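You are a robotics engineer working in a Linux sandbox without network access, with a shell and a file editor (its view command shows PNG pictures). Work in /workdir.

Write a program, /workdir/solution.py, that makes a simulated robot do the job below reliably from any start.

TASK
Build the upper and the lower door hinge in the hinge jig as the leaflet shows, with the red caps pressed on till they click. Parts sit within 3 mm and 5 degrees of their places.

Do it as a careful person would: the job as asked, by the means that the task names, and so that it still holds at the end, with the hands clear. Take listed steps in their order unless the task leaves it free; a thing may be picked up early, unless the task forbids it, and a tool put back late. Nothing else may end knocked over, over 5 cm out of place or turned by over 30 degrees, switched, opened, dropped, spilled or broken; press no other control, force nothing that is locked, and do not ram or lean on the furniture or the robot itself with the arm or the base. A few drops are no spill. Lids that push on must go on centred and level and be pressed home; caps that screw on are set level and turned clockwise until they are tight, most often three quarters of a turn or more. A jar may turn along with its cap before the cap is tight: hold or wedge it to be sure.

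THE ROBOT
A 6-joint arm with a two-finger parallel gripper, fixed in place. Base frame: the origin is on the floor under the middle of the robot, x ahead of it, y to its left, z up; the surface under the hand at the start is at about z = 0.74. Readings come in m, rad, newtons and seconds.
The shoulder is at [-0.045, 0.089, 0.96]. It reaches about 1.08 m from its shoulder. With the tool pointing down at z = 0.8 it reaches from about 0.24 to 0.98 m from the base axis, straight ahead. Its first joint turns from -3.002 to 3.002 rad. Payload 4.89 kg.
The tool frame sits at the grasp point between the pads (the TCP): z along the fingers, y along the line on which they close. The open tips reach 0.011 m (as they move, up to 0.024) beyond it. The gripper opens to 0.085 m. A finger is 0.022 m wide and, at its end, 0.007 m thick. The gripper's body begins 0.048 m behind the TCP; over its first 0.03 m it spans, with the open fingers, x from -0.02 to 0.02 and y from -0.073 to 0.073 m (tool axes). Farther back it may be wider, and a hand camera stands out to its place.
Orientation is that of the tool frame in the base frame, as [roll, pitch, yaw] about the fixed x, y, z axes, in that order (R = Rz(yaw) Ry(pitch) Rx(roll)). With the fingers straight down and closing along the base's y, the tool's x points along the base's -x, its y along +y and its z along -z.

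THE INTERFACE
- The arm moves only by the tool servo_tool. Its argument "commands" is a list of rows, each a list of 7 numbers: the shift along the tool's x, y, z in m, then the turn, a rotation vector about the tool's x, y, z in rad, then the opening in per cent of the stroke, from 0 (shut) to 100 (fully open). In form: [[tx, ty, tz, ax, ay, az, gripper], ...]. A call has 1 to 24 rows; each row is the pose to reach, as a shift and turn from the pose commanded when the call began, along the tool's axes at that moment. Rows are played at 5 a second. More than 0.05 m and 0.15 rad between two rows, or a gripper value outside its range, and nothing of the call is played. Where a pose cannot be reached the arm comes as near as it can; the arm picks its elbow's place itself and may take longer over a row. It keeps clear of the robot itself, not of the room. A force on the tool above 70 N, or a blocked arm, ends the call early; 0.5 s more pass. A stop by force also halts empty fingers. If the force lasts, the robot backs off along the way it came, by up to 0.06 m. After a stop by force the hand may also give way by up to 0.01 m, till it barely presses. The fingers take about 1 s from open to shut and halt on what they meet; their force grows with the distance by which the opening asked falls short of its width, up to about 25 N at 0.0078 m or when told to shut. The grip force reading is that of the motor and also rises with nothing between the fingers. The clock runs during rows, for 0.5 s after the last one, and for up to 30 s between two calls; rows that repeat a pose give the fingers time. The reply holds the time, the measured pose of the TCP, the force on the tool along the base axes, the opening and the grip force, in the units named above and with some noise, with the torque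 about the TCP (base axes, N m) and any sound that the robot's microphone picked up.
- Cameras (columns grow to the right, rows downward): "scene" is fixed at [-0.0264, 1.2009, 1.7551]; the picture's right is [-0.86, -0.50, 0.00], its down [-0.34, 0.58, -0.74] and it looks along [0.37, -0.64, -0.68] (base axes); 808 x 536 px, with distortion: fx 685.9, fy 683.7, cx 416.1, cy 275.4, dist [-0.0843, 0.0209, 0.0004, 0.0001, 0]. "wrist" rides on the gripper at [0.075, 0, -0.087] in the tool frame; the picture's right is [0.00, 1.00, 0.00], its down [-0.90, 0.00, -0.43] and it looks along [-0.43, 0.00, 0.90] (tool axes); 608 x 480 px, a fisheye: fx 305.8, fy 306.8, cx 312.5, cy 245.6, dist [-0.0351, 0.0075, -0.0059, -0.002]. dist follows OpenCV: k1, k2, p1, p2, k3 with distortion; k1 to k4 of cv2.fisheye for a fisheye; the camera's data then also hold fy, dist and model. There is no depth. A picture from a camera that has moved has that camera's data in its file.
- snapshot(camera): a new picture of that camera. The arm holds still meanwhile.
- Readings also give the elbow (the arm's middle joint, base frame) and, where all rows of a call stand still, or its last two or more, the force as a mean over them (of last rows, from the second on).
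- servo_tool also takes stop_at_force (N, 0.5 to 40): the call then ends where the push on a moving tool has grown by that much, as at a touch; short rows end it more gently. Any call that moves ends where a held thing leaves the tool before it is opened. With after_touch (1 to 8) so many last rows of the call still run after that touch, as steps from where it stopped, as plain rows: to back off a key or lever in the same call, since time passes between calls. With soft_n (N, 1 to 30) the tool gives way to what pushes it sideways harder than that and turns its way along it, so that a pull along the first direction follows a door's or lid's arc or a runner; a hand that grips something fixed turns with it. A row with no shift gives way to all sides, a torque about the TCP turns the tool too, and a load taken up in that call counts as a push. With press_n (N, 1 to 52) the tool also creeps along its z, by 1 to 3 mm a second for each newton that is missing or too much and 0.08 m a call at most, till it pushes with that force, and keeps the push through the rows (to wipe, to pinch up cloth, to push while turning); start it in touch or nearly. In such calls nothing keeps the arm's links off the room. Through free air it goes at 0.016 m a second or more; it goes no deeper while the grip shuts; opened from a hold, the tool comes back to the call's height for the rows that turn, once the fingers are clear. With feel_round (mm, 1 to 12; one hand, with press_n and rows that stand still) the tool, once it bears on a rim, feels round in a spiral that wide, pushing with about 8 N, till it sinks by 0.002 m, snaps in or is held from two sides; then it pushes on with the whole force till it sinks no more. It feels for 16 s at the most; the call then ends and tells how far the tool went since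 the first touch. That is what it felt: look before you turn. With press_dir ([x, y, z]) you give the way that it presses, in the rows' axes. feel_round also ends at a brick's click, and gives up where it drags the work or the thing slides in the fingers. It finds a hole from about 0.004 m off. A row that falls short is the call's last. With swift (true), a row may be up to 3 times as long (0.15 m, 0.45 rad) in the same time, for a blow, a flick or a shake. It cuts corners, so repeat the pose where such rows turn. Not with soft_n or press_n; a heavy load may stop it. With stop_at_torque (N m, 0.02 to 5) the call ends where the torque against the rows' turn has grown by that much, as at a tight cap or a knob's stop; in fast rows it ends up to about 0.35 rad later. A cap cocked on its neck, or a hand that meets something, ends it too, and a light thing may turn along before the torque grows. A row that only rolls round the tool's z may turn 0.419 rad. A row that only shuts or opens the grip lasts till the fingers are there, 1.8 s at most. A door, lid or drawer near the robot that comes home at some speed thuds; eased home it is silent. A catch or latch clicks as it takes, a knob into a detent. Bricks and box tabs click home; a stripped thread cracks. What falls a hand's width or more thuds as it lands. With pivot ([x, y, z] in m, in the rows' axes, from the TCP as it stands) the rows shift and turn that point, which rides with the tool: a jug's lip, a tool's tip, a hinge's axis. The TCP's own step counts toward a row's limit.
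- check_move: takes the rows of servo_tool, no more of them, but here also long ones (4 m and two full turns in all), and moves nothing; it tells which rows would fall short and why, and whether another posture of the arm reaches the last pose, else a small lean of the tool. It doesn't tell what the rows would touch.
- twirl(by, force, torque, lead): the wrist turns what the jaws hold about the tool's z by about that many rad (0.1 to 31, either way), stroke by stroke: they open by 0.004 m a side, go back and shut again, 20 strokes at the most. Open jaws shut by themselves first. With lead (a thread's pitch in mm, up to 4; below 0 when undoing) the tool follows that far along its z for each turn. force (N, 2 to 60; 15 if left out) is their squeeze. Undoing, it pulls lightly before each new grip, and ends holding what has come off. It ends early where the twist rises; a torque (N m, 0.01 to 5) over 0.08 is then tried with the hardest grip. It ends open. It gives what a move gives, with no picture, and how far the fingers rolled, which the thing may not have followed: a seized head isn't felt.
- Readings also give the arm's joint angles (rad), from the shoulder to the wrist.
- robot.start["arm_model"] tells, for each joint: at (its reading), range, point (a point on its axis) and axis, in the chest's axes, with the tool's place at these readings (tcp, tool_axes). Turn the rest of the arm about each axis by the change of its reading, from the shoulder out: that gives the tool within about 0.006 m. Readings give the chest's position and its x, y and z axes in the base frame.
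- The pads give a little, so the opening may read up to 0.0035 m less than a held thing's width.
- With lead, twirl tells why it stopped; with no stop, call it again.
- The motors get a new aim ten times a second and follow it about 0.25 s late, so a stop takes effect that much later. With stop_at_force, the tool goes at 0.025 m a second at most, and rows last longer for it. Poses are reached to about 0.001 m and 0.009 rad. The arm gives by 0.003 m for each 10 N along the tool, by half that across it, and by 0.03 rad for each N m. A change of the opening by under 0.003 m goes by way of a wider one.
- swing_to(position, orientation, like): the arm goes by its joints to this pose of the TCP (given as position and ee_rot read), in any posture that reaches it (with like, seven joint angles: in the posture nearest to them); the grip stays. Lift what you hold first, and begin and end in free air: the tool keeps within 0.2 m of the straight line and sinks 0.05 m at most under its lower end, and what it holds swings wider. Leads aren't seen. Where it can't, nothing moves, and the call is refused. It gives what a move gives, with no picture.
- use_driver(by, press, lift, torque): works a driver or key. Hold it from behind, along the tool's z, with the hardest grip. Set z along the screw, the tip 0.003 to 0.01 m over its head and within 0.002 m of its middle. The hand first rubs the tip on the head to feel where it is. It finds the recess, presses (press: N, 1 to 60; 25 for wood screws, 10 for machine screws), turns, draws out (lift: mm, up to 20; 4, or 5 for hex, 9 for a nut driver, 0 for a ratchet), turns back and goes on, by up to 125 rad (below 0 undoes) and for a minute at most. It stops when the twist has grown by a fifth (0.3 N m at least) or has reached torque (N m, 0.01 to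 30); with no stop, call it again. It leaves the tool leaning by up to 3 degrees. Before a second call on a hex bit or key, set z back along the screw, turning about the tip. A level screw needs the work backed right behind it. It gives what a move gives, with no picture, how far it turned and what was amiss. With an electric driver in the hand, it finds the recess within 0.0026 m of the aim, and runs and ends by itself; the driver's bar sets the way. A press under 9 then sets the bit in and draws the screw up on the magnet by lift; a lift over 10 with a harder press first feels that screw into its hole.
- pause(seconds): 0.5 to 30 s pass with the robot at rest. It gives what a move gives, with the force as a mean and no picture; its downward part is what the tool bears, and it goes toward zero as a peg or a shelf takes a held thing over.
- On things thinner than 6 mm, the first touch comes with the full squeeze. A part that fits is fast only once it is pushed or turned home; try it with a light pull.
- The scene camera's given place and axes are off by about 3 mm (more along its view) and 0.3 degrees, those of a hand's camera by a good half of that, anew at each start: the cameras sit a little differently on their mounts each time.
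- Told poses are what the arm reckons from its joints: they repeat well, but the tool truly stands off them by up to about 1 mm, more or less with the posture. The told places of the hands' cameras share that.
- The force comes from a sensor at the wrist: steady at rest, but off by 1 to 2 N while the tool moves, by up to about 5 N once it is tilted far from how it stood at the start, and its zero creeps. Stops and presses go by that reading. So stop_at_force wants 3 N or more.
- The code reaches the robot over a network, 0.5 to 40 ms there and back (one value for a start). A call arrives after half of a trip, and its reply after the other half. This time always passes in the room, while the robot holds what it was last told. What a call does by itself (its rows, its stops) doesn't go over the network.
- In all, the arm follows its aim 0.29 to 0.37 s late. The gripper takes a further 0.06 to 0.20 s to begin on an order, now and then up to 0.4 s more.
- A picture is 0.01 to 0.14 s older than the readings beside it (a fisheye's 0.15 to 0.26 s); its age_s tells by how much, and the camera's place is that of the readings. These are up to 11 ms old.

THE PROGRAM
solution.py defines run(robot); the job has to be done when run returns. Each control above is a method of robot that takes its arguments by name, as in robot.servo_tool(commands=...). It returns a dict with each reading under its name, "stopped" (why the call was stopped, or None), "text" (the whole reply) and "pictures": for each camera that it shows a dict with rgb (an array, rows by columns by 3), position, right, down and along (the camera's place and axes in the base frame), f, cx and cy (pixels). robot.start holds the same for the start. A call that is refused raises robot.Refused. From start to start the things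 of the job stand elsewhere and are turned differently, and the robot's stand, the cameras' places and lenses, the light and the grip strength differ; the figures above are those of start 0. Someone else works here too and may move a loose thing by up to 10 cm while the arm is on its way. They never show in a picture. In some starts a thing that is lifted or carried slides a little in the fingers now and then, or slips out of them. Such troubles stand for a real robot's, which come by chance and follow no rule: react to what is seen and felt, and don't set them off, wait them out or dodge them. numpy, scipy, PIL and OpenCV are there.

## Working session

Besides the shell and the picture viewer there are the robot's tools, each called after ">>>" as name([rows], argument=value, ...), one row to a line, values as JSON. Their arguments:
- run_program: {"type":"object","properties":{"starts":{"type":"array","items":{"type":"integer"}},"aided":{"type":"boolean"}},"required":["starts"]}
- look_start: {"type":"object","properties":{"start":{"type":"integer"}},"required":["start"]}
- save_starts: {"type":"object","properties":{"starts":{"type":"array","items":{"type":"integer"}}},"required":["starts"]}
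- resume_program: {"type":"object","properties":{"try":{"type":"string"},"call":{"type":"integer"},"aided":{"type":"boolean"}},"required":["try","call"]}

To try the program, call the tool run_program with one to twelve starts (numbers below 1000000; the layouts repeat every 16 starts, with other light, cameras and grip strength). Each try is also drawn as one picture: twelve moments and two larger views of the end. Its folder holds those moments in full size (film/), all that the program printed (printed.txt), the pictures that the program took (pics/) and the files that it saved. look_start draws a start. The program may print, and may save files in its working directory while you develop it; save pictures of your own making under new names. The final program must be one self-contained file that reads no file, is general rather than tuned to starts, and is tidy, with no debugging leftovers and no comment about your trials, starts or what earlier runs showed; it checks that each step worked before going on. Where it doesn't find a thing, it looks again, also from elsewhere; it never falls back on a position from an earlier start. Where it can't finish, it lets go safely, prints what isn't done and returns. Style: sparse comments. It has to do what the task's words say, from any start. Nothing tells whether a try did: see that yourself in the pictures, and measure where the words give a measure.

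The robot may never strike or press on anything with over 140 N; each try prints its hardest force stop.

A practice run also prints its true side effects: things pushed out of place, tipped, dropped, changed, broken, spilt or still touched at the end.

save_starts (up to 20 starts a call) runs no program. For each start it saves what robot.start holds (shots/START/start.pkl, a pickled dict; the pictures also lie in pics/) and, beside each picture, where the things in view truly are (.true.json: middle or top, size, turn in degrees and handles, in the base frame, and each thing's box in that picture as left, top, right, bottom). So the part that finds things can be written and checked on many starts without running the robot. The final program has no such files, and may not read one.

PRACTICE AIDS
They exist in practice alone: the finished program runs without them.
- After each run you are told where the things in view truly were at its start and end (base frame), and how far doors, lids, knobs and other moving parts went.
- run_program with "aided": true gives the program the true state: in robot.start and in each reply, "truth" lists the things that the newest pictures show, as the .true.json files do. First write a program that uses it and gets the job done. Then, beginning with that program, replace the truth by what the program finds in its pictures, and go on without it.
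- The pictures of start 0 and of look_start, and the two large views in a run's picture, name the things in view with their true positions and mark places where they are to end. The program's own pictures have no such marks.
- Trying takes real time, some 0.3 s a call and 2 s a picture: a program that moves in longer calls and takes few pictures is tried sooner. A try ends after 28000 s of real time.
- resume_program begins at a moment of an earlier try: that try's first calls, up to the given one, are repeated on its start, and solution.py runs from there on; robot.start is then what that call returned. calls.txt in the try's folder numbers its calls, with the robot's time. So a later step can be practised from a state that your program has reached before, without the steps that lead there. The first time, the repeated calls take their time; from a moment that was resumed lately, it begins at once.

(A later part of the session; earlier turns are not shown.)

```bash
cd /workdir; ls -la . dev dev/src runs; cat dev/build.py; cat dev/src/a_shapes.py
```

```text
.:
total 44
drwxr-xr-x  8 agent agent 4096 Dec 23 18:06 .
drwxr-xr-x 22 root  root  4096 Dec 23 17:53 ..
drwxr-xr-x  3 agent agent 4096 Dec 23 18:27 dev
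drwxr-xr-x  2 agent agent 4096 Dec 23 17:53 pics
drwxr-xr-x  5 agent agent 4096 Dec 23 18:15 runs
drwxr-xr-x 18 agent agent 4096 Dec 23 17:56 shots
-rw-r--r--  1 agent agent 4721 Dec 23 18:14 solution.py
drwxr-xr-x  3 agent agent 4096 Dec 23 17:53 start0
drwxr-xr-x  2 agent agent 4096 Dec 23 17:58 tmp

dev:
total 116
drwxr-xr-x 3 agent agent  4096 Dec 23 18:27 .
drwxr-xr-x 8 agent agent  4096 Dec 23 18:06 ..
-rw-r--r-- 1 agent agent   342 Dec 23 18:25 build.py
-rw-r--r-- 1 agent agent   920 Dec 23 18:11 fing.py
-rw-r--r-- 1 agent agent  6609 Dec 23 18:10 fitlib.py
-rw-r--r-- 1 agent agent  1775 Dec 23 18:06 geo.py
-rw-r--r-- 1 agent agent  2044 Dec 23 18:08 jig.py
-rw-r--r-- 1 agent agent   328 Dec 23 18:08 jig2.py
-rw-r--r-- 1 agent agent   487 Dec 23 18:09 jig3.py
-rw-r--r-- 1 agent agent   906 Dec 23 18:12 jig4.py
-rw-r--r-- 1 agent agent  1049 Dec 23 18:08 jigpar.pkl
-rw-r--r-- 1 agent agent  1032 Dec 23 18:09 jigpar2.pkl
-rw-r--r-- 1 agent agent  1032 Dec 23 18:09 jigpar_1.0.pkl
-rw-r--r-- 1 agent agent  1032 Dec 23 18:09 jigpar_1.6.pkl
-rw-r--r-- 1 agent agent  1032 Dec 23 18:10 jigpar_2.2.pkl
-rw-r--r-- 1 agent agent  1296 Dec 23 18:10 parts.py
-rw-r--r-- 1 agent agent   960 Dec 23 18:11 rel.py
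-rw-r--r-- 1 agent agent  1290 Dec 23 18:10 small.py
-rw-r--r-- 1 agent agent 21500 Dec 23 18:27 sol.py
drwxr-xr-x 2 agent agent  4096 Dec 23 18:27 src
-rw-r--r-- 1 agent agent  1092 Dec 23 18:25 t1.py
-rw-r--r-- 1 agent agent   775 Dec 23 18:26 t2.py
-rw-r--r-- 1 agent agent   842 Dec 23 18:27 t3.py

dev/src:
total 40
drwxr-xr-x 2 agent agent 4096 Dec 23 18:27 .
drwxr-xr-x 3 agent agent 4096 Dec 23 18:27 ..
-rw-r--r-- 1 agent agent 8372 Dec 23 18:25 a_shapes.py
-rw-r--r-- 1 agent agent 2166 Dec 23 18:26 b_hand.py
-rw-r--r-- 1 agent agent 5988 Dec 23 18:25 c_view.py
-rw-r--r-- 1 agent agent 4974 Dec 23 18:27 d_fixtures.py

runs:
total 20
drwxr-xr-x 5 agent agent 4096 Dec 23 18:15 .
drwxr-xr-x 8 agent agent 4096 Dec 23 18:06 ..
drwxr-xr-x 4 agent agent 4096 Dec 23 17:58 002_start0
drwxr-xr-x 4 agent agent 4096 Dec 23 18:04 003_start0
drwxr-xr-x 4 agent agent 4096 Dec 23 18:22 004_start0
import glob,sys,os
here=os.path.dirname(os.path.abspath(__file__))
src=''.join(open(f).read() for f in sorted(glob.glob(here+'/src/*.py')))
open(here+'/sol.py','w').write(src)
if len(sys.argv)>1:
    for extra in sys.argv[1:]:
        if extra!='final': src+='\n\n'+open(here+'/'+extra).read()
    open(here+'/../solution.py','w').write(src)
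"""Builds the two door hinges in the hinge jig, in the order of the leaflet."""
import itertools

import cv2
import numpy as np
from scipy.spatial.transform import Rotation

MM = 0.001
X, Y, Z = np.eye(3)
BENCH = 0.74
CORNERS = np.array(list(itertools.product((0, 1), repeat=3)), float)


class Pose:
    def __init__(self, p=(0, 0, 0), R=None):
        self.p = np.array(p, float)
        self.R = np.eye(3) if R is None else np.array(R, float)

    def __matmul__(self, other):
        return Pose(self.p + self.R @ other.p, self.R @ other.R)

    def __call__(self, points):
        return np.asarray(points, float) @ self.R.T + self.p

    def inv(self):
        return Pose(-self.R.T @ self.p, self.R.T)

    def moved(self, shift):
        return Pose(self.p + shift, self.R)

    def raised(self, height):
        return self.moved(Z * height)

    def turned(self, rotvec, about):
        R = turn(rotvec)
        return Pose(about + R @ (self.p - about), R @ self.R)

    @property
    def yaw(self):
        return np.arctan2(self.R[1, 0], self.R[0, 0])


def turn(rotvec):
    return Rotation.from_rotvec(rotvec).as_matrix()


def rotvec(R):
    return Rotation.from_matrix(R).as_rotvec()


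def flat(x, y, z, yaw):
    return Pose((x, y, z), turn(Z * yaw))


def wrap(angle):
    return (angle + np.pi) % (2 * np.pi) - np.pi


def norm(v):
    return np.linalg.norm(v, axis=-1)


def ramp(value, low, high):
    return np.clip((value - low) / (high - low), 0, 1)


# ---------------------------------------------------------------- shapes (sizes in mm)

class Box:
    def __init__(self, x0, x1, y0, y1, z0, z1):
        self.lo = np.array([min(x0, x1), min(y0, y1), z0]) * MM
        self.hi = np.array([max(x0, x1), max(y0, y1), z1]) * MM
        self.hull = self.lo + CORNERS * (self.hi - self.lo)

    def distance(self, P):
        d = np.maximum(self.lo - P, P - self.hi)
        return norm(np.maximum(d, 0)) + np.minimum(d.max(-1), 0)

    def hides(self, P, D, slack):
        a, b = (self.lo + slack - P) / D, (self.hi - slack - P) / D
        thick = (self.hi - self.lo).min() > 2 * slack
        return thick & (np.maximum(np.minimum(a, b).max(1), 0) < np.minimum(np.maximum(a, b).min(1), 1))

    def edges(self, step):
        for i in range(3):
            j, k = (i + 1) % 3, (i + 2) % 3
            n = int((self.hi[i] - self.lo[i]) / step)
            for a, b in itertools.product((0, 1), repeat=2):
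                t = np.zeros((n, 3))
                t[:, i], t[:, j], t[:, k] = np.arange(1, n + 1) / (n + 1), a, b
                sides = np.eye(3)[[j, k]] * [[2 * a - 1], [2 * b - 1]]
                yield self.lo + t * (self.hi - self.lo), np.tile(sides[0], (n, 1)), np.tile(sides[1], (n, 1))

    def outline(self, eye, step):
        return ()


class Tube:
    def __init__(self, bore, radius, z0, z1, x=0, y=0):
        self.bore, self.radius, self.z0, self.z1 = bore * MM, radius * MM, z0 * MM, z1 * MM
        self.centre = np.array([x, y, 0]) * MM
        rim = self.centre + self.spokes(24) * self.radius
        self.hull = np.vstack([rim + Z * self.z0, rim + Z * self.z1])

    @staticmethod
    def spokes(n):
        a = np.arange(n) * 2 * np.pi / n
        return np.stack([np.cos(a), np.sin(a), 0 * a], 1)

    def distance(self, P):
        r = norm(P[..., :2] - self.centre[:2])
        across = np.maximum(r - self.radius, self.bore - r) if self.bore else r - self.radius
        along = np.maximum(self.z0 - P[..., 2], P[..., 2] - self.z1)
        return np.hypot(np.maximum(across, 0), np.maximum(along, 0)) + np.minimum(np.maximum(across, along), 0)

    def hides(self, P, D, slack):
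        t0, t1 = (self.z0 + slack - P[:, 2]) / D[:, 2], (self.z1 - slack - P[:, 2]) / D[:, 2]
        q = P[:, :2] - self.centre[:2]
        a, b, c = (D[:, :2] ** 2).sum(1), (q * D[:, :2]).sum(1), (q * q).sum(1)
        root = np.sqrt(np.maximum(b * b - a * (c - (self.radius - slack) ** 2), 0))
        lo = np.maximum(np.maximum(np.minimum(t0, t1), (-b - root) / a), 0)
        hi = np.minimum(np.minimum(np.maximum(t0, t1), (-b + root) / a), 1)
        widest = np.maximum((a * lo + 2 * b) * lo, (a * hi + 2 * b) * hi) + c
        return (lo < hi) & ((self.bore == 0) | (widest > (self.bore + slack) ** 2))

    def edges(self, step):
        for r, side in ((self.bore, -1), (self.radius, 1)):
            n = int(2 * np.pi * r / step)
            if n:
                out = self.spokes(n)
                for z, up in ((self.z0, -1), (self.z1, 1)):
                    yield self.centre + out * r + Z * z, out * side, np.tile(Z * up, (n, 1))

    def outline(self, eye, step):
        q = (eye - self.centre)[:2]
        n = int((self.z1 - self.z0) / step)
        if norm(q) > 1.5 * self.radius and self.z1 - self.z0 > 4.5 * MM:
            z = self.z0 + np.arange(1, n + 1) / (n + 1) * (self.z1 - self.z0)
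            for side in (-1, 1):
                a = np.arctan2(q[1], q[0]) + side * np.arccos(self.radius / norm(q))
                out = np.array([np.cos(a), np.sin(a), 0])
                yield self.centre + out * self.radius + np.outer(z, Z), np.tile(out, (n, 1))


class Shape:
    def __init__(self, *solids, step=1.0):
        self.solids, self.step = solids, step * MM
        self.hull = np.vstack([s.hull for s in solids])
        self.middle = (self.hull.min(0) + self.hull.max(0)) / 2
        self.radius = norm(self.hull - self.middle).max()
        P, A, B = map(np.vstack, zip(*(e for s in solids for e in s.edges(self.step))))
        sharp = np.all([self.distance(P + 1e-4 * (i * A + j * B)) > 0 for i, j in ((1, 1), (1, -1), (-1, 1))], 0)
        self.points, self.sides = P[sharp], (A[sharp], B[sharp])

    def distance(self, P):
        return np.min([s.distance(P) for s in self.solids], 0)

    def hides(self, P, eye, slack=0.25 * MM):
        D = eye - P
        D = np.where(abs(D) < 1e-9, 1e-9, D)
        return np.any([s.hides(P, D, slack) for s in self.solids], 0)

    def contour(self, eye):
        """The edge points that the eye sees, their tangents, and whether they lie on an outline."""
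        A, B = self.sides
        sight = eye - self.points
        P, T = [self.points], [np.cross(A, B)]
        rim = [((A * sight).sum(1) > 0) != ((B * sight).sum(1) > 0)]
        for solid in self.solids:
            for points, out in solid.outline(eye, self.step):
                points = points[self.distance(points + 1e-4 * out) > 0]
                P.append(points)
                T.append(np.tile(Z, (len(points), 1)))
                rim.append(np.ones(len(points), bool))
        P, T, rim = np.vstack(P), np.vstack(T), np.concatenate(rim)
        seen = ~self.hides(P, eye)
        return P[seen], T[seen], rim[seen]


def hinge_half(bore, eye, arm, length, half_width, height):
    return Shape(Tube(bore, 14, 0, eye), Box(-6.7, 6.7, 10, length - 3, 0, arm),
                 Box(-half_width, half_width, length - 3.7, length + 3.7, 0, height))


def holder(half, floor, top, opening):
    yield -half, half, -9.5, 9.5, 0, floor
    for s in (-1, 1):
        yield s * half, s * (half - 3.2), -9.5, 9.5, floor, top
        yield s * opening, s * (half - 5.1), -9.5, -6.5, floor, top
        yield s * opening, s * (half - 5.1), 6.5, 9.5, floor, top


def jig_solids():
    yield Box(-110.4, 175.4, -53, 88.3, -14, 0)
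    for x, length in STATIONS:
        yield Tube(11.5, 16.2, 0, 4, x)
        yield Box(x - 23, x + 23, -47, -33, -0.05, 0.3)
        for u0, u1, v0, v1, z0, z1 in holder(34, 4.5, 17, 19):
            yield Box(x + u0, x + u1, length + v0, length + v1, z0, z1)
        for u0, u1, v0, v1, z0, z1 in holder(30, 29.2, 41.3, 15):
            yield Box(x + length + v0, x + length + v1, u0, u1, z0, z1)


STATIONS = ((-67.5, 40), (67.5, 60))
JIG = Shape(*jig_solids(), step=2.5)
JIG_THICKNESS = 14 * MM
SHAPES = {
    'pin': Shape(Tube(0, 11, 0, 4.5), Tube(0, 5, 4.5, 70.5), Tube(0, 3, 70.5, 74)),
    'bush': Shape(Tube(5.5, 12, 0, 4), Tube(5.5, 7, 4, 16), step=0.7),
    'washer': Shape(Tube(5.7, 13, 0, 4), step=0.7),
    'cap': Shape(Tube(5.5, 11, 0, 12), Tube(0, 11, 12, 13.2), Tube(0, 8.2, 13.2, 16), step=0.7),
    'short bracket': hinge_half(6.3, 20, 18, 40, 27.8, 39.7),
    'long bracket': hinge_half(6.3, 20, 18, 60, 27.8, 39.7),
    'short leaf': hinge_half(7.7, 26, 24, 40, 23.8, 35.7),
    'long leaf': hinge_half(7.7, 26, 24, 60, 23.8, 35.7),
}
```

```bash
cd /workdir; cat dev/src/b_hand.py; cat dev/src/c_view.py; cat dev/src/d_fixtures.py
```

```text
# ---------------------------------------------------------------- the hand and the arm

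STROKE = 85 * MM
LEAN_OF_CAMERA = np.arcsin(0.431)
MOUNT = Pose((0.075, 0, -0.087), turn(-Y * LEAN_OF_CAMERA) @ turn(Z * np.pi / 2))
BASE_AXIS = np.array([0.06, 0.0, 0.96])


def tip_reach(gap):
    return 10.9 * MM + np.sqrt(0.0575 ** 2 - (gap / 2 - 5.65 * MM) ** 2) - 0.044


def pads(gap):
    tip, half = tip_reach(gap) / MM, gap / 2 / MM
    return Shape(*(Box(-11, 11, s * half, s * (half + 6.7), tip - 37.5, tip) for s in (-1, 1)))


def hand_links(gap):
    """The gripper as bars in the tool's y-z plane: two ends, half thickness, half width (mm)."""
    tip, half = tip_reach(gap) / MM, gap / 2 / MM
    knuckle = np.array([half + 7.55, tip - 44.5])
    swing = np.arctan2(37, 44) - np.arcsin((knuckle[0] - 13.2) / 57.5)
    crank = np.array([30.6, -83.6]) + 31.7 * np.array([np.cos(swing - 0.12), np.sin(swing - 0.12)])
    heel = knuckle + (18, -6.5)
    bars = [((half + 3.35, tip - 37.5), (half + 3.35, tip), 3.35, 11),
            ((half + 9, tip - 37.5), (half + 9, tip - 9), 4, 8),
            (knuckle + (0, 6), heel + (4, 2), 8, 8),
            ((13.2, -77.6), knuckle + 6 * (knuckle - (13.2, -77.6)) / 57.5, 6.5, 19.5),
            (crank - (0, 6), heel + 6 * (heel - crank) / norm(heel - crank), 6.5, 14),
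            ((30.6, -83.6), crank, 9, 14),
            ((28, -140), (28, -74), 13, 31)]
    links = [(np.array(a) * (s, 1), np.array(b) * (s, 1), t, w) for s in (-1, 1) for a, b, t, w in bars]
    return links + [(np.array([0, -140.0]), np.array([0, -65.0]), 16, 37.5)]


def bar_points(link, spacing):
    a, b, thick, wide = link
    along = (b - a) / norm(b - a)
    counts = [int(length / spacing) + 2 for length in (2 * wide, norm(b - a), 2 * thick)]
    t = np.stack(np.meshgrid(*(np.linspace(0, 1, n) for n in counts)), -1).reshape(-1, 3)
    t = t[((t == 0) | (t == 1)).any(1)]
    yz = a + t[:, 1:2] * (b - a) + (2 * t[:, 2:] - 1) * thick * np.array([along[1], -along[0]])
    return np.column_stack([(2 * t[:, 0] - 1) * wide, yz]) * MM


def looking_down(yaw, lean=0.0):
    return turn(Z * yaw) @ np.diag([-1.0, 1, -1]) @ turn(Y * lean)


# ---------------------------------------------------------------- pictures

def sample(image, uv, fill=0):
    shape = uv.shape[:-1]
    uv = uv.reshape(-1, 2).astype(np.float32)
    rows = -(-len(uv) // 1000)
    padded = np.zeros((rows * 1000, 2), np.float32)
    padded[:len(uv)] = uv
    values = cv2.remap(image, padded.reshape(rows, 1000, 2), None, cv2.INTER_LINEAR, borderValue=fill)
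    return values.reshape(rows * 1000, -1)[:len(uv)].reshape(shape + image.shape[2:])


def blur(image, sigma):
    return cv2.GaussianBlur(image, (0, 0), sigma)


def grow(mask, size):
    return cv2.dilate(mask.astype(np.uint8), cv2.getStructuringElement(cv2.MORPH_ELLIPSE, (2 * size + 1,) * 2)) > 0


def bench_tint(logs):
    """The log red/green and blue/green of the commonest green, and the share of the picture that has it."""
    u, v = logs[..., 0] - logs[..., 1], logs[..., 2] - logs[..., 1]
    green = (u + v < -0.18) & (u < 0) & (v < 0.05) & (logs[..., 1] > 3.8)
    counts, us, vs = np.histogram2d(u[green], v[green], 60, [[-0.6, 0.1]] * 2)
    i, j = np.unravel_index(blur(counts, 1.5).argmax(), counts.shape)
    near = green & (abs(u - us[i]) < 0.05) & (abs(v - vs[j]) < 0.05)
    return (np.array([np.median(u[near]), np.median(v[near])]) if near.any() else np.full(2, -0.16)), near.mean()


class View:
    """A picture with its camera. For the wrist camera, tool and gap tell how the hand stood."""

    def __init__(self, picture, tool=None, gap=STROKE, mount=MOUNT, tint=None):
        self.rgb = np.asarray(picture['rgb'])[..., :3]
        self.size = np.array(self.rgb.shape[1::-1])
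        self.focal = np.array([picture['f'], picture.get('fy', picture['f'])], float)
        self.centre = np.array([picture['cx'], picture['cy']], float)
        self.dist = np.array(picture.get('dist', np.zeros(5)), float)
        self.fisheye = picture.get('model') == 'fisheye'
        self.tool, self.gap = tool, gap
        if tool is None:
            left, _, right = np.linalg.svd(np.array([picture[k] for k in ('right', 'down', 'along')], float).T)
            self.pose = Pose(picture['position'], left @ right)
        else:
            self.pose = tool @ mount
        self.open = self.unmasked()
        self.read_colours(tint)

    def unmasked(self):
        shut = np.zeros(self.rgb.shape[:2], np.uint8)
        if self.fisheye:
            v, u = np.indices(shut.shape)
            shut[np.hypot(u - self.centre[0], v - self.centre[1]) > 0.99 * self.focal[0]] = 1
        self.pad_area = np.zeros_like(shut)
        if self.tool is not None:
            for link in hand_links(self.gap):
                uv = self.project(self.tool(bar_points(link, 20)))
                cv2.fillConvexPoly(self.pad_area if link[3] == 11 else shut, cv2.convexHull(np.int32(uv.round())), 1)
        self.beside_links = ~grow(shut, 3)
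        return self.beside_links & ~grow(self.pad_area, 4)

    def read_colours(self, tint):
        """Colours are taken relative to the bench top, which cancels colour cast and exposure."""
        rgb = blur(self.rgb.astype(np.float32), 0.7)
        logs = np.log(rgb + 4)
        self.tint, share = bench_tint(blur(logs, 1.5)[::2, ::2])
        if tint is not None and (share < 0.1 or norm(self.tint - tint) > 0.05):
            self.tint = tint
        self.red = logs[..., 0] - logs[..., 1] - np.float32(self.tint[0])
        self.blue = logs[..., 2] - logs[..., 1] - np.float32(self.tint[1])
        self.green = ramp(np.hypot(self.red, self.blue), 0.14, 0.06) * (logs[..., 1] > 3.5)
        weight = np.float32((self.green > 0.9) & self.open)
        level = np.median(logs[..., 1][weight > 0]) if weight.any() else np.log(130)
        small = [cv2.resize(a, None, fx=0.25, fy=0.25, interpolation=cv2.INTER_AREA)
                 for a in (weight * logs[..., 1], weight)]
        local = (blur(small[0], 8) + 0.02 * level) / (blur(small[1], 8) + 0.02)
        self.light = logs[..., 1] - cv2.resize(np.float32(local), tuple(map(int, self.size)))
        lin = (rgb / np.float32(np.exp(level))) ** 1.5 * 66
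        self.features = np.dstack([lin.mean(2), 2 * (lin[..., 0] - lin[..., 1]), 2 * (lin[..., 2] - lin[..., 1])])

    def project(self, P, pose=None):
        pose = pose or self.pose
        q, k = (P - pose.p) @ pose.R, self.dist
        if self.fisheye:
            r = np.hypot(q[..., 0], q[..., 1]) + 1e-12
            t = np.minimum(np.arctan2(r, q[..., 2]), 1.45)
            s = t * t
            xy = q[..., :2] * (t * (1 + s * (k[0] + s * (k[1] + s * (k[2] + s * k[3])))) / r)[..., None]
        else:
            xy = np.clip(q[..., :2] / np.maximum(q[..., 2:], 1e-3), -1.5, 1.5)
            s = (xy * xy).sum(-1, keepdims=True)
            xy = xy * (1 + s * (k[0] + s * (k[1] + s * k[4])) + 2 * (xy * k[3:1:-1]).sum(-1, keepdims=True)) + s * k[3:1:-1]
        return xy * self.focal + self.centre

    def on_plane(self, uv, height):
        K = np.array([[self.focal[0], 0, self.centre[0]], [0, self.focal[1], self.centre[1]], [0, 0, 1]])
        undo = cv2.fisheye.undistortPoints if self.fisheye else cv2.undistortPoints
        xy = undo(np.array(uv, float).reshape(-1, 1, 2), K, self.dist).reshape(-1, 2)
        rays = np.column_stack([xy, np.ones(len(xy))]) @ self.pose.R.T
        return self.pose.p + rays * ((height - self.pose.p[2]) / np.minimum(rays[:, 2:], -1e-3))

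    def within(self, uv, mask=None):
        return sample(np.float32(self.open if mask is None else mask), uv) > 0.99

    def silhouette(self, shape, pose, origin=(0, 0), size=None):
        mask = np.zeros((self.size if size is None else size)[::-1], np.uint8)
        for solid in shape.solids:
            points = solid.hull
            if isinstance(solid, Box) and shape.radius > 0.06:
                points = np.vstack([e[0] for e in solid.edges(0.02)] + [points])
            uv = (self.project(pose(points)) - origin) * 16
            cv2.fillConvexPoly(mask, cv2.convexHull(np.int32(uv.round())), 1, shift=4)
        return mask


# ---------------------------------------------------------------- the jig, the peg board and the leaflet

BOARD_TOP = 10 * MM
BOARD = Shape(Box(-110, 110, -100, 100, 0, 10), step=4)
PEGS = Shape(*(Tube(0, 4, 10, 20, x, -65) for x in (-78, -26, 26, 78)), *(Tube(0, 7, 10, 26, x, 0) for x in (-78, -26)))
LEAFLET_SLOPE = Pose((0, 0, 0), turn(-X * 0.49))
LEAFLET_SHEET = Shape(Box(-210, 210, 0, 4, 0, 300), step=10)
LEAFLET_FOOT = Shape(Box(-210, 210, 0, 195, 0, 4), step=10)


def lattice(xs, ys, zs):
    return np.stack(np.meshgrid(xs, ys, zs), -1).reshape(-1, 3) * MM


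def frame_points(x, y, z, n=8):
    t = np.linspace(0.08, 0.92, n)
    return np.vstack([lattice(x[0] + t * (x[1] - x[0]), y, [z]), lattice(x, y[0] + t * (y[1] - y[0]), [z])])


def colour_map(view, name):
    red, blue, light = view.red, view.blue, view.light
    if name == 'green':
        return view.green
    if name == 'yellow':
        return ramp(blue, -0.4, -0.65) * ramp(red, 0.15, 0.25)
    if name == 'slate':
        return ramp(blue - red, -0.02, 0.04) * ramp(blue, 0.12, 0.18) * ramp(red, -0.05, 0.05) * ramp(light, 0.45, 0.3)
    if name == 'wood':
        return ramp(red, 0.17, 0.25) * ramp(red, 0.7, 0.55) * ramp(blue, 0.02, -0.05) * ramp(blue, -0.6, -0.45)
    return ramp(light, 0.15, 0.3) * ramp(red, 0.04, 0.1) * ramp(abs(red - blue), 0.25, 0.15)


def best_place(views, marks, anchors, yaws, height, anchor=(0, 0, 0)):
    """The flat pose at which the marks (points, colour, weight) agree best with the pictures."""
    maps = [[np.float32((blur(np.float32(colour_map(v, name)), 1.0) * 2 - 1) * v.open) for _, name, _ in marks]
            for v in views]

    def score(places):
        c, s = np.cos(places[:, 2:]), np.sin(places[:, 2:])
        total = np.zeros(len(places))
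        for k, (points, _, weight) in enumerate(marks):
            q = points - anchor
            P = np.stack([places[:, :1] + c * q[:, 0] - s * q[:, 1], places[:, 1:2] + s * q[:, 0] + c * q[:, 1],
                          height + points[:, 2] + 0 * c], -1)
            total += weight * np.mean([sample(m[k], v.project(P)).mean(1) for v, m in zip(views, maps)], 0)
        return total / sum(abs(m[2]) for m in marks)

    places = np.array([(*a[:2], yaw) for a in anchors for yaw in yaws])
    if not len(places):
        return None, -1
    scores = np.concatenate([score(part) for part in np.array_split(places, len(places) // 2000 + 1)])
    found = []
    for place in places[np.argsort(-scores)[:4]]:
        for size in (1, 0.6, 0.3, 0.15, 0.08):
            near = place + np.array(list(itertools.product(range(-2, 3), repeat=3))) * (0.008, 0.008, 0.04) * size
            scores = score(near)
            place = near[scores >= scores.max() - 1e-3].mean(0)
        found.append((scores.max(), place))
    quality, (x, y, yaw) = max(found, key=lambda f: f[0])
    return flat(x, y, height, yaw) @ Pose(-np.array(anchor) * (1, 1, 0)), quality


def spots_of(views, name, height, cell):
    spots = [np.zeros((0, 3))]
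    for view in views:
        uv = np.argwhere((colour_map(view, name) > 0.8) & view.open)[::3, ::-1]
        if len(uv):
            spots.append(view.on_plane(uv, height))
    spots = np.vstack(spots)
    spots = spots[norm(spots[:, :2]) < 1.25]
    cells, counts = np.unique((spots / cell).round(), axis=0, return_counts=True)
    return cells[np.argsort(-counts)[:250]] * cell


def find_jig(views):
    holders = np.vstack([p for x, length in STATIONS for p in (
        lattice(x + np.linspace(-27, 27, 5), [length], [8]), lattice([x + length], np.linspace(-24, 24, 5), [20, 34]))])
    rings = np.vstack([Tube.spokes(6) * 0.014 + (x * MM, 0, 0.004) for x, _ in STATIONS])
    marks = [(holders, 'yellow', 1), (rings, 'yellow', 0.5), (frame_points((-100, 165), (-50, 80), 0), 'slate', 1),
             (frame_points((-128, 192), (-70, 105), -14), 'slate', -0.5)]
    top = BENCH + JIG_THICKNESS
    return best_place(views, marks, spots_of(views, 'yellow', top + 0.03, 0.014), np.arange(-np.pi, np.pi, 0.12),
                      top, (0.1275, 0, 0))


def find_board(views, jig):
    marks = [(frame_points((-103, 103), (-93, 93), 10), 'wood', 1), (lattice([-50, 0, 50], [-40, 50], [10]), 'wood', 0.5),
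             (frame_points((-120, 120), (-110, 110), 5), 'wood', -1)]
    bench = jig.p[2] - JIG_THICKNESS
    return best_place(views, marks, spots_of(views, 'wood', bench, 0.025), jig.yaw + np.arange(-0.7, 0.71, 0.1), bench)


def find_leaflet(views, jig):
    border = frame_points((-204, 204), (6, 294), 0, 12)[:, [0, 2, 1]]
    beside = lattice([-220, 220], [0], np.linspace(40, 280, 7))
    marks = [(LEAFLET_SLOPE(border), 'white', 1), (LEAFLET_SLOPE(beside), 'white', -0.5),
             (lattice(np.linspace(-200, 200, 14), [-8], [0]), 'white', -0.7)]
    anchors = jig(lattice(np.arange(-260, 330, 20), np.arange(90, 420, 12), [0]))
    return best_place(views, marks, anchors, jig.yaw + np.arange(-0.36, 0.37, 0.06), jig.p[2] - JIG_THICKNESS)
```

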